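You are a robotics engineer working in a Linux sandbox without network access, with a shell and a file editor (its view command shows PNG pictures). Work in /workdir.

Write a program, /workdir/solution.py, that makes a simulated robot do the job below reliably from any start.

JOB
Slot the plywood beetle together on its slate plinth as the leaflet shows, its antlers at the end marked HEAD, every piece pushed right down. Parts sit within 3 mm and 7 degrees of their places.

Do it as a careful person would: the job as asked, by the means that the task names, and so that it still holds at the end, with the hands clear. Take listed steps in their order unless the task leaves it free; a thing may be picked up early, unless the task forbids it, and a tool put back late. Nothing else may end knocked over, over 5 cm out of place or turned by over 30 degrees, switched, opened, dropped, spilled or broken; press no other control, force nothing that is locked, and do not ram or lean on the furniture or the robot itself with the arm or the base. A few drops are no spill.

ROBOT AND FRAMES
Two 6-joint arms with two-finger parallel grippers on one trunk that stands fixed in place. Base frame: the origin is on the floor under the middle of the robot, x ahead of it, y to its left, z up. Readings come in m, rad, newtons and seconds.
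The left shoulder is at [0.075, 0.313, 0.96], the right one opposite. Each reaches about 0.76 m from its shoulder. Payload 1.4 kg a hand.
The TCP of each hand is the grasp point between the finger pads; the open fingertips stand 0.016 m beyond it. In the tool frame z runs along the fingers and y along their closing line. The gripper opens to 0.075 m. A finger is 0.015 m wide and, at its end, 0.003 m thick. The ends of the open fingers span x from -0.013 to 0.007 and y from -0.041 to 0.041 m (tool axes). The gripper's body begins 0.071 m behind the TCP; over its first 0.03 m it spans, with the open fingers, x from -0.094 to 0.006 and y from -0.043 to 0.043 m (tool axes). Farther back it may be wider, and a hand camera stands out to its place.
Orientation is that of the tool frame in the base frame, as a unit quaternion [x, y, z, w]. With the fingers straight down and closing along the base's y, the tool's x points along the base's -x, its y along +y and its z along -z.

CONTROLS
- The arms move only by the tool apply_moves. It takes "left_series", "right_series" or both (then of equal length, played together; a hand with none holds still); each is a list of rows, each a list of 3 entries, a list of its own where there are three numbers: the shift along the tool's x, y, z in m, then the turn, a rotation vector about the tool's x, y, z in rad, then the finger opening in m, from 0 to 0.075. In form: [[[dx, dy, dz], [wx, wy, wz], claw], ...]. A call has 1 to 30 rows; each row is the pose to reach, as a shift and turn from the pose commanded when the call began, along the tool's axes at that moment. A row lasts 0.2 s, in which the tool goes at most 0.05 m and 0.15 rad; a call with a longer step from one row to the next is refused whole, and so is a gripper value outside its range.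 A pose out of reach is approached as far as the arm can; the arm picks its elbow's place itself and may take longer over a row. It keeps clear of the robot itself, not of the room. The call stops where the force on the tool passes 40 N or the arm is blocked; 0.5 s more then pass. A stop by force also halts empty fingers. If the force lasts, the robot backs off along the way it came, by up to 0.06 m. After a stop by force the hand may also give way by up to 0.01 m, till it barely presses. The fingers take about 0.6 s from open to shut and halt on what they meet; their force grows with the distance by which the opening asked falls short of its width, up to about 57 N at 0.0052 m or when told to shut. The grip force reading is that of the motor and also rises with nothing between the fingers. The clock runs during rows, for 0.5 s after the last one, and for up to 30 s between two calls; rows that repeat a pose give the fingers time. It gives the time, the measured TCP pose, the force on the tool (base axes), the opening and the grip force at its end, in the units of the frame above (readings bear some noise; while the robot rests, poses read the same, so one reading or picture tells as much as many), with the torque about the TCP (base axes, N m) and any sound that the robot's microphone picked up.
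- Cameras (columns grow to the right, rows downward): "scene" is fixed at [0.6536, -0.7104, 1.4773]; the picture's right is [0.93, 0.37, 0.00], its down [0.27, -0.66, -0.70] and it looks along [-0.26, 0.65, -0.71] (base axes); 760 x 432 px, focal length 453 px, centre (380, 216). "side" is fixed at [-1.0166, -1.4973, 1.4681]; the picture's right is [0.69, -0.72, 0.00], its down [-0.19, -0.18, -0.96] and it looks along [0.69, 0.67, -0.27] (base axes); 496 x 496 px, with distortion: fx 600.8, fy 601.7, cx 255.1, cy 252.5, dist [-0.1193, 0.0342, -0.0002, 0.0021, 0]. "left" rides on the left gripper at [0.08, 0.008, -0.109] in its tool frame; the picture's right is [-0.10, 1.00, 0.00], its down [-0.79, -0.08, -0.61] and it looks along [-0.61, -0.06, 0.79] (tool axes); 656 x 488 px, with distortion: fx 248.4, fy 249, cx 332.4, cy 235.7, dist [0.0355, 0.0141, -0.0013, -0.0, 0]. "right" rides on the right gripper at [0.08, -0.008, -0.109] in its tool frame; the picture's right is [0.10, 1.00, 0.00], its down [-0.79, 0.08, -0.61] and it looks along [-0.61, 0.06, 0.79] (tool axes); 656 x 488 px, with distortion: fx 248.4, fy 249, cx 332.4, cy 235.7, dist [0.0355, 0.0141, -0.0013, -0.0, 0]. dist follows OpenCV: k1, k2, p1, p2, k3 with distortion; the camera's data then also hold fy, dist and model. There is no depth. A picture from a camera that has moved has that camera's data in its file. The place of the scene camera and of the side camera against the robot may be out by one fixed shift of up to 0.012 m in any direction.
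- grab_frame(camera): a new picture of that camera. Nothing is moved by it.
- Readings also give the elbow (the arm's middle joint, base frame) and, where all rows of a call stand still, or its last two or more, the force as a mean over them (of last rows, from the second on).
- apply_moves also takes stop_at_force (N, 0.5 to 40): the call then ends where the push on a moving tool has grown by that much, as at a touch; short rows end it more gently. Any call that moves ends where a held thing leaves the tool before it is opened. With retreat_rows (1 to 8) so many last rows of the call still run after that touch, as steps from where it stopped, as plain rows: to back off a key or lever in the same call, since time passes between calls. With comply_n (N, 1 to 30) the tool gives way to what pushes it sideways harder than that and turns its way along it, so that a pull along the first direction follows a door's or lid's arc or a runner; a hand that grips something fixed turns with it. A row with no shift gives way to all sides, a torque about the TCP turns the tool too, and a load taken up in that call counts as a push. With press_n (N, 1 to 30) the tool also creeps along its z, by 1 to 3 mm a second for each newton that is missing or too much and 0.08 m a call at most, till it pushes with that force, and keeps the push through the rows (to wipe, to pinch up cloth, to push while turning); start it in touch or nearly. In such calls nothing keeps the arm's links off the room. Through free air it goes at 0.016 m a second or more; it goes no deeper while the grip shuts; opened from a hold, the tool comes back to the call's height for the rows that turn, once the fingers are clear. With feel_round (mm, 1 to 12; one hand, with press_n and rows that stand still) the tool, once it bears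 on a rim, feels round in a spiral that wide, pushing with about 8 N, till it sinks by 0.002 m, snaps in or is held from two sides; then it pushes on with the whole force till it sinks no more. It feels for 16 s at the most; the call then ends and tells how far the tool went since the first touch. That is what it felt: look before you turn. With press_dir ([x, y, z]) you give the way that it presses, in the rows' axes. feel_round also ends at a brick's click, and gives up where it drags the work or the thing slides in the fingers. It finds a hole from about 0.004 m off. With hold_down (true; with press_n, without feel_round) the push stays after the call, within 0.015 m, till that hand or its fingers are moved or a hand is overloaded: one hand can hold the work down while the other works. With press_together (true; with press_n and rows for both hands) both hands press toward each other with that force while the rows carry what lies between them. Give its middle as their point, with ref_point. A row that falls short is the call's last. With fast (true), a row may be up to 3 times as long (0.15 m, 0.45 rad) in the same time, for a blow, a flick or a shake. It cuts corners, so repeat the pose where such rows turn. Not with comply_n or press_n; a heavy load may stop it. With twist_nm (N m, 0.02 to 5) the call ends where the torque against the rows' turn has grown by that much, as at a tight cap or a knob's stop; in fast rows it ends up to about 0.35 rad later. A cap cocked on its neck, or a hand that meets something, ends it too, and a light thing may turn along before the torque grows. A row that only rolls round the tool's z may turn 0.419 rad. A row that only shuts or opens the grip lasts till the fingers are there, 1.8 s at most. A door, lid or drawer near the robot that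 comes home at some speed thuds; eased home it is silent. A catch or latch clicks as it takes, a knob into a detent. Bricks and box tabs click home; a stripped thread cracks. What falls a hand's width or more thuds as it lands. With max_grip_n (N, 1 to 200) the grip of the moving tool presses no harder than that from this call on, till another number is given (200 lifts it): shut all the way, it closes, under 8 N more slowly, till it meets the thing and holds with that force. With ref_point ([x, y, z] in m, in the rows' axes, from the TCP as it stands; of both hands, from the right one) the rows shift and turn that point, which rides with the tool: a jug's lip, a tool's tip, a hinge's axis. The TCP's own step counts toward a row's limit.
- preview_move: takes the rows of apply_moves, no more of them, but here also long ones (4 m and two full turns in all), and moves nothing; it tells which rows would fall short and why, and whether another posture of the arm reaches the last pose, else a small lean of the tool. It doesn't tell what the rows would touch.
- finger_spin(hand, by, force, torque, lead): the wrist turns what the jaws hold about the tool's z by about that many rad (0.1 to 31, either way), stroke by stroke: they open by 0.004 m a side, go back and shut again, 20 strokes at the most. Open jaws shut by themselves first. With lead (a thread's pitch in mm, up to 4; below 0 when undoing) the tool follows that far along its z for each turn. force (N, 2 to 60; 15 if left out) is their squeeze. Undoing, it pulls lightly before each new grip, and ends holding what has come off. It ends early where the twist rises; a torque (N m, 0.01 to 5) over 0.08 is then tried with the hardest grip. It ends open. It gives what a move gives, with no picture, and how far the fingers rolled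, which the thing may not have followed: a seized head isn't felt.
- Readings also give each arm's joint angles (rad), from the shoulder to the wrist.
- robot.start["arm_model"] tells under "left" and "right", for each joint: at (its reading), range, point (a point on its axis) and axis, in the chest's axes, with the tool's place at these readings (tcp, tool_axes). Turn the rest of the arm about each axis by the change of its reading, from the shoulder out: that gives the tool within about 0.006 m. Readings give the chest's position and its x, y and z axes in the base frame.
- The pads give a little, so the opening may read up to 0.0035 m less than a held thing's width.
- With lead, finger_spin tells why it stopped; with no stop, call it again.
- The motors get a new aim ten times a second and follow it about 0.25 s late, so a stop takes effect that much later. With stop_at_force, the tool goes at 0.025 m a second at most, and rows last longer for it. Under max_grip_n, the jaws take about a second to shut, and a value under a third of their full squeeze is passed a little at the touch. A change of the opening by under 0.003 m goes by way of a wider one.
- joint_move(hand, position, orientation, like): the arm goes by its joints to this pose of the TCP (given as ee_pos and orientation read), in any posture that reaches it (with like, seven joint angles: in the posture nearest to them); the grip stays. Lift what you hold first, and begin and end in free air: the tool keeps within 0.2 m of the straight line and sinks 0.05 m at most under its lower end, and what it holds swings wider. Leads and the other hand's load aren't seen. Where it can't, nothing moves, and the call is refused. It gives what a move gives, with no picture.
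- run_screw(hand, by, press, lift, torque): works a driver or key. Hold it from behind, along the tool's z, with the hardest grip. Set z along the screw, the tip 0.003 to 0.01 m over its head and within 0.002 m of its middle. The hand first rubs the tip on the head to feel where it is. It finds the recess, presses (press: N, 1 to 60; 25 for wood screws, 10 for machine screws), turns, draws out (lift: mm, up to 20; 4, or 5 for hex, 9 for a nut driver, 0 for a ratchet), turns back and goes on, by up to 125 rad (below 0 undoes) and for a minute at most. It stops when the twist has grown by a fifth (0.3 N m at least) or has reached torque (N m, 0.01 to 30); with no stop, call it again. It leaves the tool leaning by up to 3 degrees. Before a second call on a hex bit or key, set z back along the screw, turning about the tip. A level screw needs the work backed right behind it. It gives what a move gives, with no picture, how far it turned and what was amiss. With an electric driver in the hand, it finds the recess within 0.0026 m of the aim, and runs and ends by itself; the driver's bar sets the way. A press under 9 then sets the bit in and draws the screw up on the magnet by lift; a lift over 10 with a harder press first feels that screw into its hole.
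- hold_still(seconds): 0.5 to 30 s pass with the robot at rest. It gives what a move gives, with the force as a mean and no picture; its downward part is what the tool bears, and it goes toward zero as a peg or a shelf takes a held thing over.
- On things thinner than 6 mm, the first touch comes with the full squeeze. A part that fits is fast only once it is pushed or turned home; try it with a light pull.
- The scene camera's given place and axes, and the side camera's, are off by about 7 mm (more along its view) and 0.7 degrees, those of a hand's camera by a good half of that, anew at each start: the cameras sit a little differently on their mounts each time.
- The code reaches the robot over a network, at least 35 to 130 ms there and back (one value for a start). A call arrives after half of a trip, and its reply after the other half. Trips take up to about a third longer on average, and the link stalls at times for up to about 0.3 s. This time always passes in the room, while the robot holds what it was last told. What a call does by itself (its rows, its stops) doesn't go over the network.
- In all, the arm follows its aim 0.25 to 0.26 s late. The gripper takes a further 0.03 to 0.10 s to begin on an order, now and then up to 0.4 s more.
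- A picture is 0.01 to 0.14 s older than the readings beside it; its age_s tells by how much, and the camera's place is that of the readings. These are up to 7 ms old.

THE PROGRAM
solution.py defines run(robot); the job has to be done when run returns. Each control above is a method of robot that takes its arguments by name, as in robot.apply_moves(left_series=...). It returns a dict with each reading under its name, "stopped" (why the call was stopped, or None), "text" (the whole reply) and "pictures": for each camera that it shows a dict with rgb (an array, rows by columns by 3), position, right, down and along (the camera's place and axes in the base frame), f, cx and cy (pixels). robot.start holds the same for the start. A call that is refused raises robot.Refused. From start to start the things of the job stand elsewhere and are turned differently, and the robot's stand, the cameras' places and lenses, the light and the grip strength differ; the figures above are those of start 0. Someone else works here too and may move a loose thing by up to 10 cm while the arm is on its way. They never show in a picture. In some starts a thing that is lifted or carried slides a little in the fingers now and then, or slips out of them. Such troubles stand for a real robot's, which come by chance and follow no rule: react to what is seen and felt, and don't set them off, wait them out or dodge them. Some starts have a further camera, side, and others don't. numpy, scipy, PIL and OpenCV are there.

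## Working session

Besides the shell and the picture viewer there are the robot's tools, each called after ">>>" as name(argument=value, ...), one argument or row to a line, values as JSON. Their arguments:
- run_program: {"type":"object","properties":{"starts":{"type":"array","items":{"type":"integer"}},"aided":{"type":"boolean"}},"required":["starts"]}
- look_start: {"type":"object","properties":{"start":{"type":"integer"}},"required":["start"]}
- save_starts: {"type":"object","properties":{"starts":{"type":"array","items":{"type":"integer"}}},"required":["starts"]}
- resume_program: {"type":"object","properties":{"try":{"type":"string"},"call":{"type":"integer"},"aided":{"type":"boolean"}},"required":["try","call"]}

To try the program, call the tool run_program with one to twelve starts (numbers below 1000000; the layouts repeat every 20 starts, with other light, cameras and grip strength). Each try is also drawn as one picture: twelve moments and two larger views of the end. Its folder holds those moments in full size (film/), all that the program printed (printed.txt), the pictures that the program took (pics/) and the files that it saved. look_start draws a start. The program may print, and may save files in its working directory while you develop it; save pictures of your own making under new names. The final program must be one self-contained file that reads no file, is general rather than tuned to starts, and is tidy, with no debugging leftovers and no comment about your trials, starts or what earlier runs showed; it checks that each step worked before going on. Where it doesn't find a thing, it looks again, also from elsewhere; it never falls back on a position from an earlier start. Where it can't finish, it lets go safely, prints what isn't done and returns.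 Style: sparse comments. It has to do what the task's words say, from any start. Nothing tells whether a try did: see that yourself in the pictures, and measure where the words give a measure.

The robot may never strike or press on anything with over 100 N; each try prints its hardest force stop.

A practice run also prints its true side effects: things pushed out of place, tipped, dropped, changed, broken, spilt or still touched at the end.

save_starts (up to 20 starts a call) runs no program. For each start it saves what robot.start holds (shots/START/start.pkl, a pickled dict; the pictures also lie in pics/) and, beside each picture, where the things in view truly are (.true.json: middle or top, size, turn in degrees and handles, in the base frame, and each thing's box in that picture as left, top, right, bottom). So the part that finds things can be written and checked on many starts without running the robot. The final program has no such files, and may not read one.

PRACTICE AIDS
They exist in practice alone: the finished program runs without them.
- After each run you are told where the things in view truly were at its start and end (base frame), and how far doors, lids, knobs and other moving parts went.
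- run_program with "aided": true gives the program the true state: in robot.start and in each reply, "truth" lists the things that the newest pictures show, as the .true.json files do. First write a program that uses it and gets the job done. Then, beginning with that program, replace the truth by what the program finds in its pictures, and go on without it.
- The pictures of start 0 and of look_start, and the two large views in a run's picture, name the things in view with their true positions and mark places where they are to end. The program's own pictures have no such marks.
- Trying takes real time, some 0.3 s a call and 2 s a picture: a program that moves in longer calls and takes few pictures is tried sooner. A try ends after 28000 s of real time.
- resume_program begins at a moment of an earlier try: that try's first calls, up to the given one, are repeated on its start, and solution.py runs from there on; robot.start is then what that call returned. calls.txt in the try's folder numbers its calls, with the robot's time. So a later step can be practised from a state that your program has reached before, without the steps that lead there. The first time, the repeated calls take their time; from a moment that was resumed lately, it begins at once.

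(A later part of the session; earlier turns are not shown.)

```bash
cd /workdir; cat src/h_scene.py src/i_plan.py
```

```text
IN_GROOVE = spread((0.7, 0.3, 0.1), (0.8, 0.1, 0.2))
ANYWHERE = spread((40, 40, 0), (0, 0, 6))


class Piece(Node):
    def __init__(self, rack, name, x, y):
        self.kind, self.place, self.seat = KINDS[name], "rack", None
        local = frame(turn(-Z * np.pi / 2), np.array([x, y, BOARD_TOP]) * MM)
        super().__init__(rack.belief, rack, local, IN_GROOVE, self.kind.solid, name)


class Slab(Node):
    """A board that lies on the bench; marks are its rectangles with their inner and outer colour."""

    def __init__(self, bench, name, solid, size, top, marks):
        super().__init__(bench.belief, bench, np.eye(4), ANYWHERE, solid, name)
        self.size, self.top, self.marks, self.found = size, top, marks, False


class Scene:
    def __init__(self, robot):
        self.belief = Belief()
        self.hands = [Hand(robot, self.belief, side) for side in ("left", "right")]
        self.hands[0].other, self.hands[1].other = self.hands[::-1]
        self.bench = Node(self.belief, self.belief.room, frame(p=BENCH_HEIGHT * Z), spread((0, 0, 10), 0),
                          Solid().box((0, 1200), (-1000, 1000), (-30, 0), BENCH).done())
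        self.plinth = Slab(self.bench, "plinth", plinth_solid(), PLINTH_SIZE, PLINTH_TOP,
                           [([(0, 0, *PLINTH_SIZE)], SLATE, BENCH), (HOLES, HOLE, SLATE)])
        self.racks = [Slab(self.bench, "rack", rack_solid(size, grooves), size, BOARD_TOP, [([(0, 0, *size)], BOARD, BENCH)])
                      for size, grooves in RACKS]
        self.pieces = [Piece(rack, *groove[:3]) for rack, (_, grooves) in zip(self.racks, RACKS) for groove in grooves]
        self.slabs = self.racks + [self.plinth]

    def on(self, slab):
        return [slab] + [p for p in self.pieces if slab in (p.parent, p.parent.parent)]

    def seated(self, name=None):
        return [p for p in self.pieces if p.place == "seated" and name in (None, p.name)]

    def things(self):
        return [b for slab in self.slabs if slab.found for b in self.on(slab)] + \
               [p for p in self.pieces if p.place in ("held", "loose")]

    def bodies(self, things):
        return things + [b for hand in self.hands for b in hand.masks + [hand.palm]] + [self.bench]

    def picture(self, hand):
        hand.call("hold_still", seconds=0.5)
        return View(hand.robot.grab_frame(camera=hand.side)["pictures"][hand.side])

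    def best_match(self, view, hand, wanted, starts, blur=10.0, bodies=None):
        bodies = bodies or self.bodies(list(dict.fromkeys(self.things() + wanted)))
        matches = [self.belief.match(view, hand.camera, bodies, wanted, start, blur) for start in starts]
        return max(matches, key=lambda match: match.score)

    def fit_fingers(self, view, hand):
        """Find where the camera truly sits on the hand."""
        starts = [self.belief.x.copy() for _ in range(5)]
        for start, depth in zip(starts, np.linspace(-1.6, 1.6, 5)):
            start[hand.camera.at.start + 2] += depth * hand.camera.sd[2]
        match = self.best_match(view, hand, hand.fingers, starts, bodies=hand.fingers + [hand.palm])
        if match.share(*hand.fingers) > 0.4:
            self.belief.accept(match)

    def outlines(self, view, hand, slab, count=3):
        """Rough poses of a slab, by matching its marks in the picture laid flat on the bench."""
        cell, coarse, margin = 0.002, 3, 32
        xs, ys = np.arange(0.1, 0.88, cell), np.arange(-0.6, 0.6, cell)
        grid = np.stack(np.broadcast_arrays(xs[:, None], ys, self.bench.pose[2, 3] + slab.top * MM), -1)
        view.pose = hand.camera.pose
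        local = carry(inv(view.pose), grid)
        local[..., 2] = local[..., 2].clip(NEAR)
        uv = view.project(local)
        covered = view.render([b for h in self.hands for b in h.masks + [h.palm]])[0] > 0
        covered = cv2.remap(cv2.dilate(covered.astype(np.uint8), np.ones((7, 7))), uv.astype(np.float32), None, 0)
        valid = view.inside(uv, 4) & (covered == 0)
        tone = cv2.GaussianBlur(tone_of(255 * view.sample(uv) ** (1 / GAMMA)), (0, 0), 0.8)
        slope = np.array(np.gradient(tone, axis=(0, 1)))
        size = np.sqrt((slope ** 2).sum((0, 3))) + 1e-6
        sides = 24
        yaws = np.arange(90) * 4 * DEG
        votes = np.zeros((len(yaws), len(xs[::coarse]), len(ys[::coarse])), np.float32)
        for rectangles, inner, outer in slab.marks:
            want = tone_of(np.array(inner, float)) - tone_of(np.array(outer, float))
            strength = np.linalg.norm(want)
            gx, gy = slope @ (want / strength)
            maps = []
            for angle in np.arange(sides) * 2 * np.pi / sides:
                along = -(gx * np.cos(angle) + gy * np.sin(angle))
                vote = (along / size).clip(0) ** 3 * (along / (0.12 * strength)).clip(0, 1)
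                vote = cv2.blur(cv2.dilate(np.where(valid, vote, 0.25).astype(np.float32), np.ones((5, 5))), (3, 3))
                maps.append(np.pad(vote[::coarse, ::coarse], margin))
            points = np.vstack([rim_points(*r) for r in rectangles])
            for vote, yaw in zip(votes, yaws):
                shifts = np.round(points[:, :2] @ turn(Z * yaw)[:2, :2].T / (cell * coarse)).astype(int) + margin
                facing = np.round((points[:, 2] + yaw) * sides / (2 * np.pi)).astype(int) % sides
                for (i, j), k in zip(shifts, facing):
                    vote += maps[k][i:i + vote.shape[0], j:j + vote.shape[1]] / (len(points) * len(slab.marks))
        found = []
        for _ in range(count):
            k, i, j = np.unravel_index(votes.argmax(), votes.shape)
            place = [xs[i * coarse], ys[j * coarse], self.bench.pose[2, 3]]
            found += [(votes[n, i, j], frame(turn(Z * yaws[n]), place)) for n in (k, k - len(yaws) // 2)]
            votes[np.abs(np.sin(yaws - yaws[k])) < 0.3, max(i - 5, 0):i + 6, max(j - 5, 0):j + 6] = 0
        return found

    def locate(self, view, hand, slab, outlines):
        """Try the rough poses of a slab with the full model; True if one of them holds."""
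        belief, group, best = self.belief, self.on(slab), None
        kept = belief.x.copy(), belief.P.copy(), slab.local
        for vote, pose in outlines:
            if not slab.found:
                slab.put(self.bench, inv(self.bench.pose) @ pose, ANYWHERE)
            match = self.best_match(view, hand, group, [belief.supposing(hand.camera, slab, pose)], 8.0)
            match.score += 150 * (vote - 0.5) * (slab is self.plinth)
            if best is None or match.score > best[0].score:
                best = match, slab.local
        if best and best[0].share(*group) > (0.33 if slab is self.plinth else 0.4) and best[0].score > 50:
            slab.local, slab.found = best[1], True
            belief.accept(best[0])
            return True
        belief.x, belief.P, slab.local = kept
        belief.refresh()
        return False

    def search(self, view, hand):
        """Look for every slab in a picture whose camera may still be far off."""
        todo, seen = list(self.slabs), []
        while todo:
            outlines = {slab: self.outlines(view, hand, slab) for slab in todo}
            for slab in sorted(todo, key=lambda s: -outlines[s][0][0]):
                todo.remove(slab)
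                if self.locate(view, hand, slab, [o for o in outlines[slab] if o[0] > 0.42]):
                    seen.append(slab)
                    break
        return seen


def tone_of(colour):
    tone = np.log(colour + 12)
    return tone - 0.4 * tone.mean(-1, keepdims=True)


def rim_points(x, y, length, width):
    """Points round a rectangle, in m, each with the direction of its outward normal."""
    points = []
    for k, (out, span) in enumerate([(length, width), (width, length)] * 2):
        n = max(round(span / 14), 1)
        for along in (np.arange(n) + 0.5) / n - 0.5:
            p = complex(x, y) + complex(out / 2, along * span) * 1j ** k
            points.append((p.real * MM, p.imag * MM, k * np.pi / 2))
    return np.array(points)
TIP, LIFT, HOVER, PLAY = 0.016, 0.016, 0.01, 7 * DEG
STAND_FRONT, STAND_TOP = 0.155, 0.865
PICK_OPENING, LEAVE_OPENING = 0.03, 0.018
APRON, RELAY_COST = 0.03, 10
LEANS = np.array([0, 3, -3, 6, -6, 9, -9, 12, -12, 15, -15, 18, -18, 21, -21]) * DEG
# How far above its seat a piece first meets what carries it.
ENTRY = {"leg arch": 0.0103, "name plate": 0.0103, "spine": 0.02, "wing case": 0.032, "large rib": 0.042,
         "middle rib": 0.033, "neck shield": 0.03, "tail rib": 0.024, "head piece": 0.024, "antlers": 0.022}


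def lattice(xs, ys, zs, step):
    axes = [np.linspace(a, b, int((b - a) / step) + 2) for a, b in (xs, ys, zs)]
    points = np.stack(np.meshgrid(*axes), -1).reshape(-1, 3)
    return points[((points == points.min(0)) | (points == points.max(0))).any(1)]


def finger_points():
    points = []
    for z in np.r_[16:-20:-4, -20:-71:-7]:
        t, a, b = (np.interp(-z, -FINGER[:, 0], FINGER[:, k]) for k in (1, 2, 3))
        points += [(x, y, z) for x in np.linspace(min(b, -8), max(a, 7), int((a - b) / 6) + 3) for y in (0, t)]
    return np.array(points) * MM


FINGER_POINTS = finger_points()


@cache
def gripper_points(opening, pad=5):
    finger = FINGER_POINTS + opening / 2 * Y
    body = [lattice((-94, 7 + pad), (-43 - pad, 43 + pad), (-110, -71 + pad / 2), 12),
            lattice((-80, -8), (-36, 36), (-200, -110), 24), lattice((30, 104), (-30, 30), (-145, -92), 16)]
    return np.vstack([finger, finger * (1, -1, 1), np.vstack(body) * MM])


class Obstacles:
    """The things on the bench as obstacles."""

    def __init__(self, scene, without=(), pad=5):
        self.floor, self.pad = scene.bench.pose[2, 3], pad
        self.top, self.plates = self.floor + 0.03, []
        for piece in scene.pieces:
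            if piece.at not in [p.at for p in without] and piece.place not in ("held", "lost"):
                self.add(piece.kind, piece.pose)
        self.boards = [(inv(s.pose), np.array(s.size) * MM / 2, (s.top + 10.5 * (s in scene.racks)) * MM) for s in scene.slabs]
        self.back = max(s.pose[0, 3] + s.size[0] * MM / 2 for s in scene.racks) + 0.02

    def add(self, kind, pose):
        self.plates = self.plates + [(kind, inv(pose), carry(pose, [0, 0, 0.03]))]
        self.top = max(self.top, carry(pose, kind.rim)[:, 2].max())

    def including(self, kind, pose):
        room = copy(self)
        room.add(kind, pose)
        return room

    def clearance(self, points):
        height = points[:, 2] - self.floor
        gap = min(height.min(), 0.03, ((self.back + 0.5 * height - points[:, 0]) * 0.89).min())
        gap = min(gap, np.maximum(points[:, 0] - STAND_FRONT, points[:, 2] - STAND_TOP).min())
        points = points[points[:, 2] < self.top + 0.03]
        if not len(points):
            return gap
        for T, half, top in self.boards:
            local = carry(T, points)
            gap = min(gap, np.maximum((np.abs(local[:, :2]) - half).max(1), local[:, 2] - top).min())
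        lo, hi = points.min(0), points.max(0)
        for kind, T, middle in self.plates:
            if np.linalg.norm(middle - middle.clip(lo, hi)) < kind.length * MM / 2 + 0.05:
                gap = min(gap, kind.distance(carry(T, points)).min())
        return gap


@cache
def grasps(kind):
    """Tool poses that pinch the sheet from above, their costs, and how far the sheet reaches up the fingers."""
    poses, costs, overlaps = [], [], []
    for tilt in np.arange(-60, 61, 6) * DEG:
        inward, across = np.array([np.sin(tilt), -np.cos(tilt)]), np.array([np.cos(tilt), np.sin(tilt)])
        for offset in np.arange(-130, 131, 4 if kind.length < 200 else 7):
            ray = offset * across + np.arange(-150, 130)[:, None] * inward
            inside = kind.outside(*ray.T) < 0
            for depth in (11, 14, 19, 24) if inside.any() else ():
                tip = ray[inside.argmax()] + depth * inward
                pad = tip + np.outer([-5, 0, 5] * 3, across) - np.outer(np.repeat([1, 5, 8], 3), inward)
                if (kind.outside(*pad.T) > -0.5).any():
                    continue
                for side in (-1, 1):
                    y, z = side * Y, np.insert(inward, 1, 0)
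                    poses.append(frame(np.array([np.cross(y, z), y, z]).T, np.insert(tip - 16 * inward, 1, 0) * MM))
                    costs.append((tilt / (25 * DEG)) ** 2 + (pad[4, 0] / 30) ** 2 + (24 - depth) / 8)
                    covered = kind.outside(*carry(poses[-1], FINGER_POINTS)[:, ::2].T / MM) < 0
                    overlaps.append(TIP - FINGER_POINTS[covered, 2].min(initial=TIP))
    return np.array(poses), np.array(costs), np.array(overlaps)


def strain(hand, poses):
    """What it costs to hold these poses: infinite beyond the arm's limits, small well inside them."""
    q, spare = hand.tool.joints_for(poses)
    slack = hand.chain.slack(q)
    cost = ((0.02 - spare).clip(0) / 0.012) ** 2 + ((0.3 - slack).clip(0) / 0.2) ** 2
    return np.where((spare > 0.003) & (slack > 0.07) & (q[..., 2] > 0.2), cost, np.inf)


def leaned(poses, lean):
    """Grasps of a piece that tips over by its play in the groove; the hand leans on by the rest."""
    play = np.clip(lean, -PLAY, PLAY)
    tipped = frame(p=0.004 * Z) @ spin(0, play) @ frame(p=-0.004 * Z) @ poses
    out = spin(0, lean - play) @ tipped
    pads = (0, 0, TIP / 2, 1)
    out[..., 3] += tipped @ pads - out @ pads
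    return out


def raised(hand, pose, points, height):
    """Joints for the same pose lifted clear of the bench, drawn in where the arm is too short for that."""
    pose = lifted(pose, max(height - carry(pose, points)[:, 2].min(), 0))
    inward = (hand.chain.root - pose[:3, 3]) * (1, 1, 0)
    q, spare = hand.tool.joints_for(np.array([shifted(pose, inward * k) for k in np.arange(0, 0.5, 0.005)]))
    return q[np.argmax(spare > 0.007)].clip(*(hand.chain.limits + (0.08, -0.08)).T)


def rise_clearance(hand, pose, points, room):
    path = np.linspace(hand.tool.joints_for(pose)[0], raised(hand, pose, points, room.top + 0.02), 6)[:-1]
    return min(room.clearance(carry(T, points)) for T in hand.tool.pose_for(path))


def way_out(hand, tool, kind, pose, opening, room):
    """Where the open fingers go, within the sheet's plane, to be free of it; None if there is no way."""
    points, best = gripper_points(opening, room.pad), (np.inf, None)
    fingers = carry(inv(pose) @ tool, FINGER_POINTS)[:, ::2] / MM
    for angle in np.array([0, 25, -25, 50, -50]) * DEG:
        way = np.array([np.sin(angle), np.cos(angle)])
        travel = next((s for s in range(16, 90, 4) if kind.outside(*(fingers + s * way).T).min() > 9), None)
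        if travel is None:
            continue
        path = np.array([shifted(tool, pose[:3, ::2][:, :2] @ way * travel * MM * k) for k in (0.33, 0.66, 1)])
        cost = strain(hand, path).max() + travel / 20 + abs(angle)
        if cost < best[0] and min(room.clearance(carry(T, points)) for T in path) > 0.002:
            if rise_clearance(hand, path[-1], points, room.including(kind, pose)) > 0.002:
                best = cost, path[-1]
    return best[1]


def pick_costs(hand, piece):
    """For every grasp of a standing piece: the cost, and the lean of the hand that brings it within reach."""
    poses, _, overlaps = grasps(piece.kind)
    costs = []
    for lean in LEANS:
        tool = piece.pose @ leaned(poses, lean)
        skew = overlaps * max(abs(lean) - PLAY, 0)
        costs.append(np.maximum(strain(hand, tool), strain(hand, lifted(tool, LIFT))) + (lean / (5 * DEG)) ** 2 + (skew / 0.003) ** 2)
    return np.min(costs, 0), LEANS[np.argmin(costs, 0)]


def seat_costs(hand, piece, seat, poses):
    tool = seat @ poses
    return np.maximum(strain(hand, tool), strain(hand, lifted(tool, ENTRY[piece.name] + HOVER)))


def can_pick(hand, piece, grasp, lean, room):
    tool = piece.pose @ leaned(grasp, lean)
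    load = np.vstack([gripper_points(0.006, room.pad), carry(inv(grasp), piece.kind.rim)])
    return (room.clearance(carry(tool, gripper_points(PICK_OPENING, room.pad))) > 0.003
            and rise_clearance(hand, lifted(tool, LIFT), load, room) > 0.001
            and way_out(hand, tool, piece.kind, piece.pose, PICK_OPENING, room) is not None)


def can_seat(hand, piece, grasp, seat, room):
    tool, entry = seat @ grasp, lifted(seat @ grasp, ENTRY[piece.name] + HOVER)
    load = np.vstack([gripper_points(0.006, room.pad), carry(inv(grasp), piece.kind.rim)])
    return (room.clearance(carry(tool, gripper_points(LEAVE_OPENING, room.pad))) > 0.002
            and room.clearance(carry((tool + entry) / 2, gripper_points(0.006, room.pad))) > 0.003
            and rise_clearance(hand, entry, load, room) > 0.001
            and way_out(hand, tool, piece.kind, seat, LEAVE_OPENING, room) is not None)


def postures(piece, seat):
    """The ways a piece may go into a seat, with their costs; the name plate may lean within its play."""
    leans = (0, -3, 3) if piece.name == "name plate" else (0,)
    return [(abs(lean), seat @ spin(2, flip * np.pi) @ spin(0, lean * DEG))
            for flip in range(1 + piece.kind.symmetric) for lean in leans]


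Route = namedtuple("Route", "cost piece hand grasp lean seat")


def takes(hand, piece):
    poses, base, _ = grasps(piece.kind)
    costs, leans = pick_costs(hand, piece)
    return poses, base + costs, leans


def direct_route(scene, piece, seat):
    """The cheapest way for one hand to take a standing piece and set it into its seat."""
    routes = []
    for hand in scene.hands:
        poses, picking, leans = takes(hand, piece)
        for extra, way in postures(piece, seat):
            costs = extra + picking + seat_costs(hand, piece, scene.plinth.pose @ way, poses)
            routes += [Route(costs[i], piece, hand, poses[i], leans[i], way) for i in np.flatnonzero(np.isfinite(costs))]
    found = []
    for extra, pad in ((0, 5), (6, 0)):
        room = Obstacles(scene, [piece], pad)
        for route in sorted(routes, key=lambda r: r.cost)[:4000]:
            if found and route.cost + extra > found[0].cost:
                break
            if (can_seat(route.hand, piece, route.grasp, scene.plinth.pose @ route.seat, room)
                    and can_pick(route.hand, piece, route.grasp, route.lean, room)):
                found = [route._replace(cost=route.cost + extra)]
    return found[0] if found else None


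def free_spots(scene, piece, room):
    """Upright poses on the bare bench between the racks."""
    corners = np.vstack([carry(rack.pose, rack.solid.corners) for rack in scene.racks])
    front, (right, left) = corners[:, 0].min(), sorted(rack.pose[1, 3] for rack in scene.racks)
    ends = np.outer(np.linspace(-0.5, 0.5, 5), X) * piece.kind.length * MM
    spots = [frame(turn(Z * yaw), (x, y, room.floor)) for x in np.arange(front - APRON, front + 0.2, 0.02)
             for y in np.arange(right, left, 0.02) for yaw in np.arange(12) * np.pi / 12]
    feet = np.array([carry(spot, ends) for spot in spots])
    free = feet[..., 0].min(1) > front - APRON - 0.001
    for T, half, _ in room.boards:
        free &= (np.abs(carry(T, feet)[..., :2]) - half).max(-1).min(1) > 0.02
    for kind, _, middle in room.plates:
        free &= np.linalg.norm(feet - middle, axis=-1).min(1) > 0.05
    return np.array(spots)[free]


def some(costs, test, count=24):
    """The cheapest few that pass a test, taken in ever longer strides for the sake of variety."""
    order, chosen, k = np.argsort(costs)[:np.isfinite(costs).sum()], [], 0
    while k < len(order) and len(chosen) < count:
        passed = test(order[k])
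        chosen += [order[k]] * bool(passed)
        k += 1 + passed * len(chosen)
    return chosen


def spot_costs(hand, piece, spots, poses, costs):
    """For each spot the cheapest of these grasps, with the piece either way round."""
    ways = np.array([spin(2, flip * np.pi) for flip in (0, 1)])
    table = costs + seat_costs(hand, piece, spots[:, None, None] @ ways[:, None], poses)
    return table.reshape(len(spots), -1).min(1), np.unravel_index(table.reshape(len(spots), -1).argmin(1), table.shape[1:])


def relay_route(scene, piece, seat):
    """A route to a spot on the bench from which the piece can be taken anew and set into its seat."""
    room = Obstacles(scene, [piece], 0)
    spots, (poses, base, _) = free_spots(scene, piece, room), grasps(piece.kind)
    onward, routes = np.full(len(spots), np.inf), []
    for hand in scene.hands:
        for extra, way in postures(piece, seat):
            costs = extra + base + seat_costs(hand, piece, scene.plinth.pose @ way, poses)
            fit = some(costs, lambda i: can_seat(hand, piece, poses[i], scene.plinth.pose @ way, room), 8)
            if fit and len(spots):
                onward = np.minimum(onward, spot_costs(hand, piece, spots, poses[fit], costs[fit])[0])
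    spots, onward = spots[np.isfinite(onward)], onward[np.isfinite(onward)]
    for hand in scene.hands if len(spots) else ():
        _, costs, leans = takes(hand, piece)
        fit = some(costs, lambda i: can_pick(hand, piece, poses[i], leans[i], room))
        if fit:
            total, (flips, picks) = spot_costs(hand, piece, spots, poses[fit], costs[fit])
            routes += [Route(c, piece, hand, poses[fit[i]], leans[fit[i]], spot @ spin(2, flip * np.pi))
                       for c, spot, flip, i in zip(total + onward, spots, flips, picks) if np.isfinite(c)]
    there = copy(piece)
    usable = (r for r in sorted(routes, key=lambda r: r.cost) if can_seat(r.hand, piece, r.grasp, r.seat, room))
    for route, _ in zip(usable, range(8)):
        there.pose = route.seat
        if direct_route(scene, there, seat):
            return route._replace(cost=route.cost + RELAY_COST)
    return None


def lookouts(hand, other, room, kind, pose, drop):
    """Joint angles from which a hand sees a piece face on, now and once it has sunk by drop; the best first."""
    rng = np.random.default_rng(1)
    q = rng.uniform((-1.3, -2.4, 0.3, 0.5, -0.7, -1.8), (1.3, -0.2, 2.4, 1.7, 0.7, 1.8), (40000, 6))
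    q[:, 3] -= q[:, 1] + q[:, 2]
    q = np.vstack([hand.q, q[hand.chain.slack(q) > 0.15]])
    cameras = hand.tool.pose_for(q) @ inv(hand.pose) @ hand.camera.pose
    reach = 0.4 * kind.length * MM
    rays = carry(pose, [(-reach, 0, 0), (reach, 0, 0), (0, 0, 0.03), (0, 0, -drop)]) - cameras[:, None, :3, 3]
    local = rays @ cameras[:, :3, :3]
    u, v = np.abs(local[..., 0]) / local[..., 2], local[..., 1] / local[..., 2]
    free = (local[..., 2] > 0.1) & (u < 1.0) & (v > -0.75) & ((v < -0.12) | ((u > 0.5) & (v < 0.15)))
    ray = rays.mean(1)
    distance = np.linalg.norm(ray, axis=1)
    facing, dip = np.abs(ray @ pose[:3, 1]) / distance, -ray[:, 2] / distance
    balls, radii = hand.balls(q)
    roomy = (balls[:, 8:, 0] - radii[8:]).min(1) > STAND_FRONT - 0.02
    fit = np.flatnonzero(free.all(1) & (facing > 0.3) & (dip > 0.2) & roomy)
    cost = (distance / 0.2) ** 2 / facing + 4 * (dip - 0.5) ** 2
    cost[0] *= 0.7
    rim = carry(pose, kind.rim[np.linspace(0, len(kind.rim) // 2, 20).astype(int)]) - drop * Z
    cost = cost[fit] / (0.03 + in_sight(cameras[fit, :3, 3], rim, room, other, drop).mean(1))
    cost += 0.3 * np.abs(q[fit] - hand.q).max(1)
    return q[fit[np.argsort(cost)]], np.sort(cost)


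def in_sight(eyes, points, room, hand, drop):
    """Which points each eye sees past the pieces and past an arm that has sunk by drop."""
    rays = points - eyes[:, None]
    seen = np.ones(rays.shape[:2], bool)
    for kind, T, _ in room.plates:
        a, d = carry(T, eyes)[:, None], rays @ T[:3, :3].T
        t = -a[..., 1] / (d[..., 1] + 1e-9)
        hit = (a + t.clip(0, 1)[..., None] * d) / MM
        seen &= (t < 0) | (t > 0.98) | (kind.outside(hit[..., 0], hit[..., 2]) > 0)
    for middle, radius in zip(*(np.delete(a, 9, 0) for a in hand.balls(hand.q))):
        to = (middle - drop * Z - eyes)[:, None]
        t = ((to * rays).sum(-1) / (rays ** 2).sum(-1)).clip(0, 1)
        seen &= np.linalg.norm(to - t[..., None] * rays, axis=-1) > 0.8 * radius
    return seen
```

```bash
cd /workdir; cat src/j_skill.py src/k_fitting.py src/m_job.py; cat dev/lib.py dev/toy.py dev/ov.py
```

```text
IN_HAND = spread((1.5, 0.15, 1.5), (0.25, 1.2, 0.25))
SLIDE = spread((1.5, 0, 2.5), (0, 1.5, 0))
# How far a seated piece may stand off its seat within its play.
SLACK = {"leg arch": spread((0.5, 0.4, 0.4), (1.5, 0.3, 0.3)), "spine": spread((1, 0.5, 0.7), (0.7, 0.5, 0.3)),
         "name plate": spread((0.4, 0.4, 0.4), (2, 0.3, 0.4)), "wing case": spread((0.6, 0.5, 0.5), (1.5, 0.5, 0.8))}
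RIB_SLACK = spread((0.3, 0.4, 0.4), (1.2, 0.7, 1.5))
RESTLESS = spread((0.5, 0.5, 0.3), (0.05, 0.05, 0.1))
# Places of the left hand for looking over the bench: x, y, z, and its pitch and yaw in degrees.
SURVEY = [(0.38, 0.2, 1.04, 13, 0), (0.45, 0.24, 1.02, 22, 25), (0.42, 0.16, 1.0, 10, -60),
          (0.34, 0.1, 1.0, 10, -20), (0.4, 0.36, 1.0, 8, -30), (0.48, 0.1, 0.98, 15, -35)]


def note(*words):
    pass


class Skills:
    def __init__(self, robot):
        self.scene = Scene(robot)
        self.belief, self.hands = self.scene.belief, self.scene.hands

    def look(self, hand):
        view = self.scene.picture(hand)
        note("before look", self, hand, view)
        match = self.fit(hand, view)
        note("look", self, hand, view, match)
        return match

    def fit(self, hand, view):
        scene, things = self.scene, self.scene.things()
        for slab in scene.slabs:
            slab.loosen(RESTLESS)
        match = scene.best_match(view, hand, things, [None])
        if match.share(*things) < 0.45:
            again = scene.best_match(view, hand, things, [self.belief.draw(1.5) for _ in range(4)])
            match = max(match, again, key=lambda m: m.score)
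        for piece in (h.piece for h in self.hands if h.piece):
            if match.count(piece) > 25 and match.share(piece) < 0.4:
                steps = [(x, 0, -z, 0, 0, 0) for x, z in ((0, 4), (0, 8), (0, 13), (-6, 5), (6, 5), (0, -5))]
                match = self.refit(hand, view, match, piece, 3 * SLIDE, np.array(steps) * MM)
        if match.share(*things) > 0.35:
            self.belief.accept(match)
        return match

    def refit(self, hand, view, match, body, sd, steps):
        """Try whether the picture fits clearly better with one body shifted."""
        kept, starts = self.belief.P.copy(), np.tile(match.x, (len(steps), 1))
        starts[:, body.at] += steps
        body.loosen(sd)
        again = self.scene.best_match(view, hand, self.scene.things(), starts, 5.0)
        self.belief.P = kept
        note("refit", body.name, "%.1f" % (again.score - match.score), (again.x - match.x)[body.at] / MM)
        return again if again.score > match.score + 4 else match

    def survey(self):
        scene = self.scene
        for k, (x, y, z, pitch, yaw) in enumerate(SURVEY):
            if k >= 3 and all(slab.found for slab in scene.slabs):
                break
            for hand in self.hands:
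                R = turn(Z * hand.outward * yaw * DEG) @ turn(-Y * pitch * DEG) @ DOWN
                q = hand.chain.solve(frame(R, (x, hand.outward * y, z)))[0]
                if hand.gap(hand.arc(hand.q, q), hand.other).min() < 0.05:
                    hand.other.swing(hand.other.chain.solve(frame(DOWN, (0.28, -0.45 * hand.outward, 0.99)))[0])
                hand.swing(q, opening=WIDE, rest=1)
                view = scene.picture(hand)
                scene.fit_fingers(view, hand)
                seen = scene.search(view, hand)
                note("survey", k, hand.side, [slab.name for slab in seen])
        return all(slab.found for slab in scene.slabs)

    def load_points(self, hand):
        points = gripper_points(max(hand.opening, 0.006))
        if hand.piece:
            points = np.vstack([points, carry(inv(hand.pose) @ hand.piece.pose, hand.piece.kind.rim)])
        return points

    def stops(self, hand, pose):
        """Joint angles that lead over everything on the bench to this pose, and the room they leave the other arm."""
        points, room = self.load_points(hand), Obstacles(self.scene)
        for margin in (0.02, 0.04, 0.07, 0.11):
            a, b = (raised(hand, p, points, room.top + margin) for p in (hand.pose, pose))
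            if all(room.clearance(carry(T, points)) > 0.012 for T in hand.tool.pose_for(hand.arc(a, b))):
                break
        stops = [a, b, hand.tool.joints_for(pose)[0]]
        path = np.vstack([hand.arc(u, v) for u, v in zip([hand.q] + stops, stops)])
        return stops, hand.gap(path, hand.other).min()

    def travel(self, hand, pose, **options):
        stops, gap = self.stops(hand, pose)
        if gap < 0.04 + 0.04 * bool(hand.piece):
            self.park(hand.other)
        return hand.swing(*stops, rest=1, **options)

    def park(self, hand):
        pose = frame(DOWN, (0.25, 0.48 * hand.outward, 0.97))
        if np.linalg.norm(hand.pose[:3, 3] - pose[:3, 3]) > 0.03:
            hand.swing(*self.stops(hand, pose)[0])

    def watch(self, hand, piece, drop=0.0):
        """Bring a free hand to where its camera sees the piece."""
        room, body = Obstacles(self.scene, [piece]), gripper_points(WIDE)
        top = room.top if piece.place == "held" else Obstacles(self.scene).top
        for q, cost in zip(*lookouts(hand, hand.other, room, piece.kind, piece.pose, drop)):
            points = carry(hand.tool.pose_for(q), body)
            if hand.gap(q, hand.other) > 0.05 and points[:, 2].min() > top + 0.025 and room.clearance(points) > 0.025:
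                if np.array_equal(q, hand.q):
                    return True
                stops, gap = self.stops(hand, hand.tool.pose_for(q))
                if gap > 0.035:
                    note("watch", "%.1f" % cost, q)
                    return hand.swing(*stops, rest=2, opening=WIDE)
        return False

    def grasp(self, route, opening=PICK_OPENING):
        """Close the fingers on a standing piece; False if it isn't there."""
        piece, hand = route.piece, route.hand
        grasp = lambda: piece.pose @ leaned(route.grasp, route.lean)
        away = way_out(hand, grasp(), piece.kind, piece.pose, opening, Obstacles(self.scene, [piece], 0))
        above = inv(grasp()) @ (lifted(grasp(), 0.03) if away is None else away)
        self.travel(hand, grasp() @ above, opening=opening)
        match = self.look(hand)
        if match.count(piece) > 25 and match.share(piece) < 0.2:
            return False
        for attempt in range(3):
            hand.approach(grasp() @ (above if attempt == 0 else twist(untwist(above) / 2)), grasp())
            miss = hand.pose[:3, 3] - grasp()[:3, 3]
            note("grasp miss", miss / MM, hand.drift / MM)
            hand.learn(miss)
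            if np.abs(miss).max() < 0.0025:
                break
        hand.grip(0, 6, max_grip_n=7 if abs(route.lean) > PLAY else 200)
        note("width", hand.width)
        if not 0.003 < hand.width < 0.012:
            hand.grip(opening)
            hand.line(grasp() @ above, 0.008)
            return False
        piece.off[3] += np.clip(route.lean, -PLAY, PLAY)
        self.belief.refresh()
        self.take_up(hand, piece)
        return True

    def pick(self, route):
        hand = route.hand
        if not self.grasp(route):
            return False
        hand.line(lifted(hand.pose, LIFT + 0.003), 0.006)
        if abs(route.lean) > PLAY:
            hand.grip(0, 3, max_grip_n=200)
            hand.piece.loosen(SLIDE)
        return True

    def take_up(self, hand, piece):
        """From now on the piece rides with the hand, flat between the pads."""
        held = inv(hand.pose) @ piece.pose
        normal = held[:3, 1] * np.sign(held[1, 1])
        pads = frame(p=Z * TIP / 2)
        held = pads @ frame(turn(np.cross(normal, Y))) @ inv(pads) @ held
        held[1, 3] = 0
        piece.place, hand.piece = "held", piece
        piece.put(hand.tool, held, IN_HAND)

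    def observe(self, hand, drop):
        """Look at a held piece from both hands; returns the hand that sees it best."""
        hand.piece.loosen(SLIDE)
        eye = hand.other if self.watch(hand.other, hand.piece, drop) else hand
        for viewer in dict.fromkeys([eye, hand]):
            self.look(viewer)
        return eye

    def let_go(self, hand, opening, place, parent, local, sd):
        piece, room = hand.piece, Obstacles(self.scene, pad=0)
        hand.grip(opening, 3)
        piece.place, hand.piece = place, None
        piece.put(parent, local, sd)
        away = way_out(hand, hand.pose, piece.kind, piece.pose, opening, room)
        hand.line(lifted(hand.pose, 0.03) if away is None else away, 0.008, rest=1)

    def set_down(self, hand, spot):
        """Stand the held piece on the bench."""
        piece, bench = hand.piece, self.scene.bench
        goal = lambda z: lifted(spot, z + bench.pose[2, 3] - spot[2, 3]) @ inv(piece.pose) @ hand.pose
        self.travel(hand, goal(0.025))
        self.observe(hand, 0.025)
        hand.approach(goal(0.02), goal(0.003), goal(-0.004))
        hand.ease()
        note("set down", untwist(inv(spot) @ piece.pose) / MM, hand.force)
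        place = frame(spin(2, np.arctan2(piece.pose[1, 0], piece.pose[0, 0]))[:3, :3], [*piece.pose[:2, 3], bench.pose[2, 3]])
        self.let_go(hand, PICK_OPENING, "loose", bench, inv(bench.pose) @ place, spread((1.5, 1.5, 0.3), (0.3, 0.2, 1.5)))
        self.look(hand.other)

    def jostle(self):
        for piece in self.scene.seated():
            self.belief.fade(piece.at, 0.7, SLACK.get(piece.name, RIB_SLACK))
        self.belief.refresh()
CARRIERS = {"leg arch": "plinth", "name plate": "plinth", "spine": "leg arch", "wing case": "large rib"}
HOME = 0.0025


class Fitting:
    """A held piece on its way into its seat."""

    def __init__(self, skills, hand, seat):
        self.skills, self.scene, self.hand, self.piece, self.seat = skills, skills.scene, hand, hand.piece, seat
        self.entry, self.carrier = ENTRY[self.piece.name], CARRIERS.get(self.piece.name, "spine")
        self.eye = hand
        # Beyond the outer legs a plain push would tip the beetle, so there it aims inward.
        self.overhang = max(abs(seat[0, 3]) - LEG_STATIONS[-1] * MM, 0) / 0.042
        self.inward = -np.sign(seat[0, 3]) * self.overhang * self.scene.plinth.pose[:3, 0]

    def target(self):
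        """The seat, shifted along with the slots of the pieces that carry it."""
        plinth, seat, shifts = self.scene.plinth, self.seat, []
        for other in self.scene.seated(self.carrier):
            along = seat[:3, 0]
            crossing = seat[:3, 3] + along * ((other.seat[:3, 3] - seat[:3, 3]) @ along) + Z * self.entry * 0.7
            shifts.append(carry(other.pose @ inv(other.seat), crossing) - carry(plinth.pose, crossing))
        return shifted(plinth.pose @ seat, (np.mean(shifts, 0) if shifts else 0) - 0.0005 * self.inward)

    def goal(self, height):
        return lifted(self.target(), height) @ inv(self.piece.pose) @ self.hand.pose

    def said(self):
        return untwist(inv(self.target()) @ self.piece.pose) / MM

    @property
    def height(self):
        return self.piece.pose[2, 3] - self.target()[2, 3]

    @property
    def aside(self):
        return (self.piece.pose[:3, 3] - self.target()[:3, 3]) * (1, 1, 0)

    @property
    def yaw(self):
        return rotvec(self.piece.pose[:3, :3] @ self.target()[:3, :3].T)[2]

    def run(self):
        self.skills.travel(self.hand, self.goal(self.entry + HOVER))
        self.eye = self.skills.observe(self.hand, self.entry + HOVER)
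        level = self.entry
        for attempt in range(14):
            if self.enter(level, attempt):
                if self.drive():
                    return True
                level = min(self.height, self.entry)
        return False

    def enter(self, level, attempt):
        """Come down on the level where the piece may catch; True once it is past."""
        hand, gentle = self.hand, self.overhang > 0.6
        hand.approach(self.goal(level + 0.014), self.goal(level + 0.003), self.goal(level - (0.006 if gentle else 0.009)))
        note("peck", self.said(), hand.force, hand.drift / MM)
        if self.height < level - 0.004:
            return True
        landed = self.height
        if landed > level + 0.003 or attempt % 3 == 1:
            self.piece.loosen(SLIDE / 2)
            self.skills.look(self.eye)
        self.skills.look(hand)
        note("seen", self.said())
        if self.height < level - 0.003:
            return True
        hand.learn(self.aside, Z * self.yaw)
        return (self.carrier == "plinth" or attempt > 1) and not gentle and self.height < level + 0.003 and self.work(5)

    def work(self, cycles):
        """Twist the piece under a light push until it sinks."""
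        level = self.height
        for cycle in range(cycles):
            if np.linalg.norm(self.aside) > 0.003:
                break
            force = (-400 * self.aside).clip(-1, 1) + 3.5 * self.inward - 4 * Z
            swing = (0.035, 0.05, 0.065)[min(cycle, 2)] if self.carrier == "plinth" else 0.03
            self.hand.wiggle(force, self.piece.pose[:3, 3], -self.yaw, swing)
            note("wiggled", self.said(), self.hand.force)
            if self.height < level - 0.0035:
                self.hand.ease()
                return True
        return False

    def drive(self):
        """Lower the piece along its slot and press it home; True if it is seen to be there."""
        hand, gentle = self.hand, self.overhang > 0.6
        while self.height > (0.008 if gentle else 0.004):
            before = self.height
            if np.linalg.norm(self.aside) > 0.0012:
                hand.learn(0.6 * self.aside)
            hand.go_on(self.goal(max(before - (0.009 if gentle else 0.015), 0.003 if gentle else -0.004)))
            note("down", self.said(), hand.force)
            if before - self.height < 0.0015:
                break
        if self.height < 0.0105 or not gentle:
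            self.press()
            if 0.003 < self.height < 0.0105:
                self.press()
        if self.settled():
            return True
        if self.height < 0.0105:
            self.work(2)
            self.press()
            return self.settled()
        self.skills.look(hand)
        return False

    def press(self):
        force = 5.5 * self.inward - (10 - 4 * self.overhang) * Z
        self.hand.push(force, carry(self.piece.pose, 0.012 * Z), np.clip(self.height, 0, 0.009))
        note("pressed", self.said(), self.hand.force)

    def settled(self):
        self.hand.ease()
        self.piece.loosen(SLIDE / 2)
        self.skills.jostle()
        self.skills.look(self.eye)
        note("seen", self.said())
        return self.height < HOME

    def release(self):
        piece, scene = self.piece, self.scene
        spine = scene.seated("spine") if self.carrier not in ("plinth", "leg arch") else []
        parent, local = (spine[0], inv(spine[0].seat) @ self.seat) if spine else (scene.plinth, self.seat)
        piece.seat = self.seat
        self.skills.let_go(self.hand, LEAVE_OPENING, "seated", parent, local, SLACK.get(piece.name, RIB_SLACK) + spread((0, 0, 1), 0))
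        self.skills.jostle()
        self.skills.look(self.eye)
        note("seated", piece.name, piece.off / MM, piece.sd / MM)
class Stuck(Exception):
    """The job cannot go on."""


class Job(Skills):
    def plan(self, name, seat):
        """The route for the next move toward a seat, and whether it leads there."""
        pieces = [p for p in self.scene.pieces if p.name == name and p.place in ("rack", "loose")]
        pieces = [p for p in pieces if p.place == "loose"] or pieces
        for planner in (direct_route, relay_route):
            routes = [route for route in (planner(self.scene, piece, seat) for piece in pieces) if route]
            if routes:
                return min(routes, key=lambda route: route.cost), planner is direct_route
        raise Stuck(f"the {name} cannot be brought to its seat")

    def fill(self, name, seat):
        for _ in range(3):
            route, direct = self.plan(name, seat)
            note("=====", name, route.hand.side, direct, "cost %.1f lean %.0f tilt %.0f" % (route.cost, route.lean / DEG, np.arcsin(route.grasp[0, 2]) / DEG), route.grasp[:3, 3] / MM)
            if not self.pick(route):
                raise Stuck(f"the {name} is not where it was")
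            if not direct:
                self.set_down(route.hand, route.seat)
                continue
            fitting = Fitting(self, route.hand, route.seat)
            if not fitting.run():
                raise Stuck(f"the {name} does not go in")
            return fitting.release()
        raise Stuck(f"the {name} does not get to its seat")

    def build(self):
        if not all(slab.found for slab in self.scene.slabs) and not self.survey():
            raise Stuck("the plinth or a rack is not to be seen")
        for name, seat in sum(STEPS, [])[len(self.scene.seated()):]:
            note("checkpoint", self)
            self.fill(name, seat)
        note("checkpoint", self)
        for hand in self.hands:
            self.park(hand)
import glob as _g,os,sys,pickle,json,time
os.environ.setdefault('OMP_NUM_THREADS','1');os.environ.setdefault('OPENBLAS_NUM_THREADS','1')
for _f in sorted(_g.glob('/workdir/src/[a-z]_*.py')): exec(compile(open(_f).read(),_f,'exec'))
from vw import g,sheet,lab
np.set_printoptions(precision=2,suppress=True,linewidth=200)
class Fake:
    def __init__(s,st): s.start=pickle.load(open(f'/workdir/shots/{st}/start.pkl','rb'))
def truth(st): return json.load(open(f'/workdir/shots/{st}/pics/000_scene.true.json'))['things']
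def overlay(v,bodies,wanted,z=2,crop=None,p=.7):
    u,vv=np.meshgrid(np.arange(v.w*z)/z,np.arange(v.h*z)/z)
    U=np.stack([u,vv],-1)
    if crop: U=U[int(crop[1]*z):int(crop[3]*z),int(crop[0]*z):int(crop[2]*z)]
    im=np.ascontiguousarray(g((255*v.sample(U)**(1/GAMMA)).clip(0,255)[:,:,::-1],p))
    if wanted:
        uv=v.edge_points(bodies,wanted,3)[2]
        if crop: uv=uv-crop[:2]
        for a in uv: cv2.circle(im,tuple(np.round(a*z*16).astype(int)),8,(0,255,0),-1,cv2.LINE_AA,4)
    return im
def yawof(T): return np.arctan2(T[1,0],T[0,0])/DEG
LAY={0:(0,0),1:(0,-50),2:(-50,0),3:(-150,0),4:(-200,0),5:(-50,-50),6:(-150,50),7:(-50,50),8:(-50,-50),9:(-50,50),10:(-50,50),11:(-100,0),12:(0,50),13:(-100,50),14:(-150,0),15:(-100,0),16:(-50,-50),17:(-50,-50),18:(-100,0),19:(0,0)}
PL={0:(.522,.025,-163),1:(.534,-.021,101),2:(.474,.017,-83),3:(.405,.01,-100),4:(.319,.029,70),5:(.495,-.029,-113),6:(.377,.069,-87),7:(.469,.128,171),8:(.491,-.039,-80),9:(.49,.071,-114),10:(.47,.051,31),11:(.419,.044,26),12:(.548,.075,-99),13:(.468,.078,-91),14:(.392,.005,-93),15:(.426,.015,-88),16:(.478,-.094,-178),17:(.467,.003,-177),18:(.39,.008,-93),19:(.522,.07,-165)}
def ideal(st):
    S=Scene(Fake(st));ox,oy=LAY[st]
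    S.racks[0].put(S.bench,frame(p=[.545+ox*MM,-.279+oy*MM,0]),ANYWHERE*0);S.racks[1].put(S.bench,frame(p=[.545+ox*MM,.3025+oy*MM,0]),ANYWHERE*0)
    S.plinth.put(S.bench,frame(turn(Z*PL[st][2]*DEG),[*PL[st][:2],0]),ANYWHERE*0)
    for s in S.slabs: s.found=True
    return S
COUNT=[0];LOGF=[None];T0=time.time()
class Counted:
    def __init__(s,r,n=0): s.r,s.n,s.start,s.last=r,n,r.start,None
    def __getattr__(s,k):
        f=getattr(s.r,k)
        if k=='Refused': return f
        def call(**a):
            s.n+=1;s.last=r=f(**a)
            t=' '.join(l for l in r['text'].split('\n') if l.strip() and not l.strip().startswith(('clock','left_','right_','chest')) and 'joints allow' not in l)
            if k!='grab_frame' and (t or r.get('stopped')): note('!!',k,s.n,r.get('stopped'),t[:260])
            return r
        return call
REG={}
for _n,_k in KINDS.items(): REG['k'+_n]=_k;REG['s'+_n]=_k.solid
class _P(pickle.Pickler):
    def persistent_id(s,o):
        if isinstance(o,(Counted,Fake)): return 'robot'
        if isinstance(o,(Kind,Solid)): return next((n for n,v in REG.items() if v is o),None)
def dump(o,path): _P(open(path,'wb')).dump(o)
def load(path,robot=None):
    u=pickle.Unpickler(open(path,'rb'));u.persistent_load=lambda n:robot if n=='robot' else REG[n];return u.load()
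def show(K,h,v,tag='',z=1.5,crop=None):
    S=K.scene;v.pose=h.camera.pose;th=S.things()
    if crop is None:
        f=h.other.piece or h.piece
        c=np.array([330,160]) if f is None or f is h.piece else v.project(carry(inv(v.pose),f.pose[:3,3])).clip((200,150),(456,338))
        crop=(int(c[0])-200,int(c[1])-150,int(c[0])+200,int(c[1])+150)
    return lab(overlay(v,S.bodies(th),th,z=z,crop=crop),tag)
def note(*w):
    if LOGF[0] is None: LOGF[0]=open('log.txt','w')
    if w[0]=='before look':
        COUNT[0]+=1;_,K,h,v=w;tag=sys._getframe(2).f_code.co_name;dump((K,h,{k:x for k,x in v.picture.items()},tag),'k%03d.pkl'%COUNT[0]);return
    if w[0]=='checkpoint':
        K=w[1];k=len(K.scene.seated());n=K.hands[0].robot.n;dump((K,n),'c%02d.pkl'%k);w=('#####',k,'call',n,'cpu %.0f'%time.process_time())
    if w[0]=='look':
        _,K,h,v,m=w;tag=sys._getframe(2).f_code.co_name;th=K.scene.things();held=h.piece or h.other.piece
        low=['%s %.2f/%d'%(b.name,m.share(b),m.count(b)) for b in th if m.count(b)>40 and m.share(b)<.35]
        w=('LOOK',COUNT[0],h.side[0],tag,'%.2f/%d'%(m.share(*th),m.count(*th)))+(('held %.2f/%d'%(m.share(held),m.count(held)),held.off/MM) if held else ())+tuple(low)
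    with np.printoptions(precision=1): print('%4d'%(time.time()-T0),*w,file=LOGF[0],flush=True)
def relook(run,i,**k):
    K,h,pic,tag=load(f'/workdir/runs/{run}/k{i:03d}.pkl');v=View(pic);m=K.fit(h,v);return K,h,v,m,tag
from lib import *
class Toy:
    class Refused(Exception): pass
    def __init__(s,st,events=None):
        s.start=Fake(st).start;s.S=ideal(st);s.cmd={h.side:h.chain.pose(h.q) for h in s.S.hands};s.w={k:.075 for k in s.cmd};s.n=0;s.events=events or (lambda s:None);s.rng=np.random.default_rng(0)
        s.H={h.side:h for h in s.S.hands}
    def reply(s,stopped=None):
        r=dict(stopped=stopped,text='')
        for k,h in s.H.items():
            T=h.chain.pose(h.q);r.update({k+'_ee_pos':T[:3,3].tolist(),k+'_orientation':Rotation.from_matrix(T[:3,:3]).as_quat().tolist(),k+'_width':s.w[k],k+'_ft_force':[0,0,0],k+'_joint angles':[0]*7})
            for pair in (h.fingers,h.masks):
                for f,sg in zip(pair,(-1,1)): f.local=frame(p=sg*s.w[k]/2*Y)
        return r
    def floor(s,p):
        loc=inv(s.S.plinth.pose)@p.pose
        for name,seat in sum(STEPS,[]):
            if name==p.name and np.linalg.norm((loc-seat)[:2,3])<.008: return (s.S.plinth.pose@seat)[2,3]
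        return .74
    def goto(s,h,T):
        q=h.chain.solve(T)[0]
        if h.chain.slack(q)<0 or h.chain.solve(T)[1]<0: note('TOY out of reach',q)
        h.tool.q=h.q.clip(q-FRICTION,q+FRICTION);h.tool.lean=np.tanh((q-h.q)/(.5*FRICTION));s.S.belief.refresh()
        if h.piece:
            d=s.floor(h.piece)-h.piece.pose[2,3]
            if d>0 and abs(h.piece.pose[2,2])>.9: h.tool.q=h.nearby([lifted(h.pose,d)])[0];s.S.belief.refresh()
    def apply_moves(s,max_grip_n=None,**a):
        (k,rows),=a.items();k=k[:-7];h=s.H[k];o=s.cmd[k];last=o;assert 1<=len(rows)<=30
        for d,w,c in rows:
            T=o@twist(np.r_[d,w]);st=untwist(inv(last)@T);assert np.linalg.norm(st[:3])<.05 and np.linalg.norm(st[3:])<.15 and 0<=c<=.075;last=T
            s.goto(h,T)
            if c<.005 and not h.piece and s.w[k]>.005:
                for p in s.S.pieces:
                    if p.kind.distance(carry(inv(p.pose)@h.pose,[[0,0,.01]]))[0]<.006 and abs(p.pose[:3,1]@h.pose[:3,1])>.9:
                        Skills.take_up(None,h,p);break
            if c>.008 and h.piece:
                p=h.piece;h.piece=None
                if p.parent is h.tool:
                    T2=frame(turn(Z*yawof(p.pose)*DEG),[*p.pose[:2,3],s.floor(p)]);p.put(s.S.plinth,inv(s.S.plinth.pose)@T2,IN_GROOVE);p.place='seated'
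            s.w[k]=max(c,.0055*bool(h.piece))
        s.cmd[k]=last;s.n+=1;s.events(s);return s.reply()
    def joint_move(s,hand,position,orientation,like):
        s.cmd[hand]=frame(Rotation.from_quat(orientation).as_matrix(),position);s.goto(s.H[hand],s.cmd[hand]);return s.reply()
    def hold_still(s,seconds): return s.reply()
    def grab_frame(s,camera):
        h=s.H[camera];T=h.chain.pose(h.q)@h.camera.local;p=dict(s.start['pictures'][camera],position=T[:3,3],right=T[:3,0],down=T[:3,1],along=T[:3,2],dist=[0]*5);p['fy']=p['f']
        v=View(p);v.pose=h.camera.pose;B=s.S.slabs+s.S.pieces+[b for x in s.S.hands for b in x.fingers+[x.palm]]+[s.S.bench]
        big=copy(v);big.f,big.c,big.w,big.h=2*v.f,2*v.c+.5,2*v.w,2*v.h
        ids,_,col,_=big.render(B);im=cv2.resize(np.nan_to_num(col,nan=200)[ids].astype(np.float32),(v.w,v.h),interpolation=cv2.INTER_AREA)
        p['rgb']=(cv2.GaussianBlur(im,(0,0),.6)+s.rng.normal(size=im.shape)*2).clip(0,255).astype(np.uint8)
        return dict(pictures={camera:p},text='',stopped=None)
if __name__=='__main__':
    os.makedirs('/tmp/toy'+sys.argv[1],exist_ok=True);os.chdir('/tmp/toy'+sys.argv[1])
    K=Job(Counted(Toy(int(sys.argv[1]))))
    try: K.build();print('done')
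    except (Stuck,Slipped) as e: print(repr(e))
from lib import *
run=[r for r in sorted(os.listdir('/workdir/runs')) if r.startswith(sys.argv[1])][0];ims=[]
for i in sys.argv[2:]:
    full=i.endswith('f');K,h,v,m,tag=relook(run,int(i.rstrip('f')))
    ims.append(show(K,h,v,'%s %s %s'%(i,h.side,tag),**(dict(z=.92,crop=(0,0,656,488)) if full else {})))
sheet(ims,2 if len(ims)<5 else 3)
```

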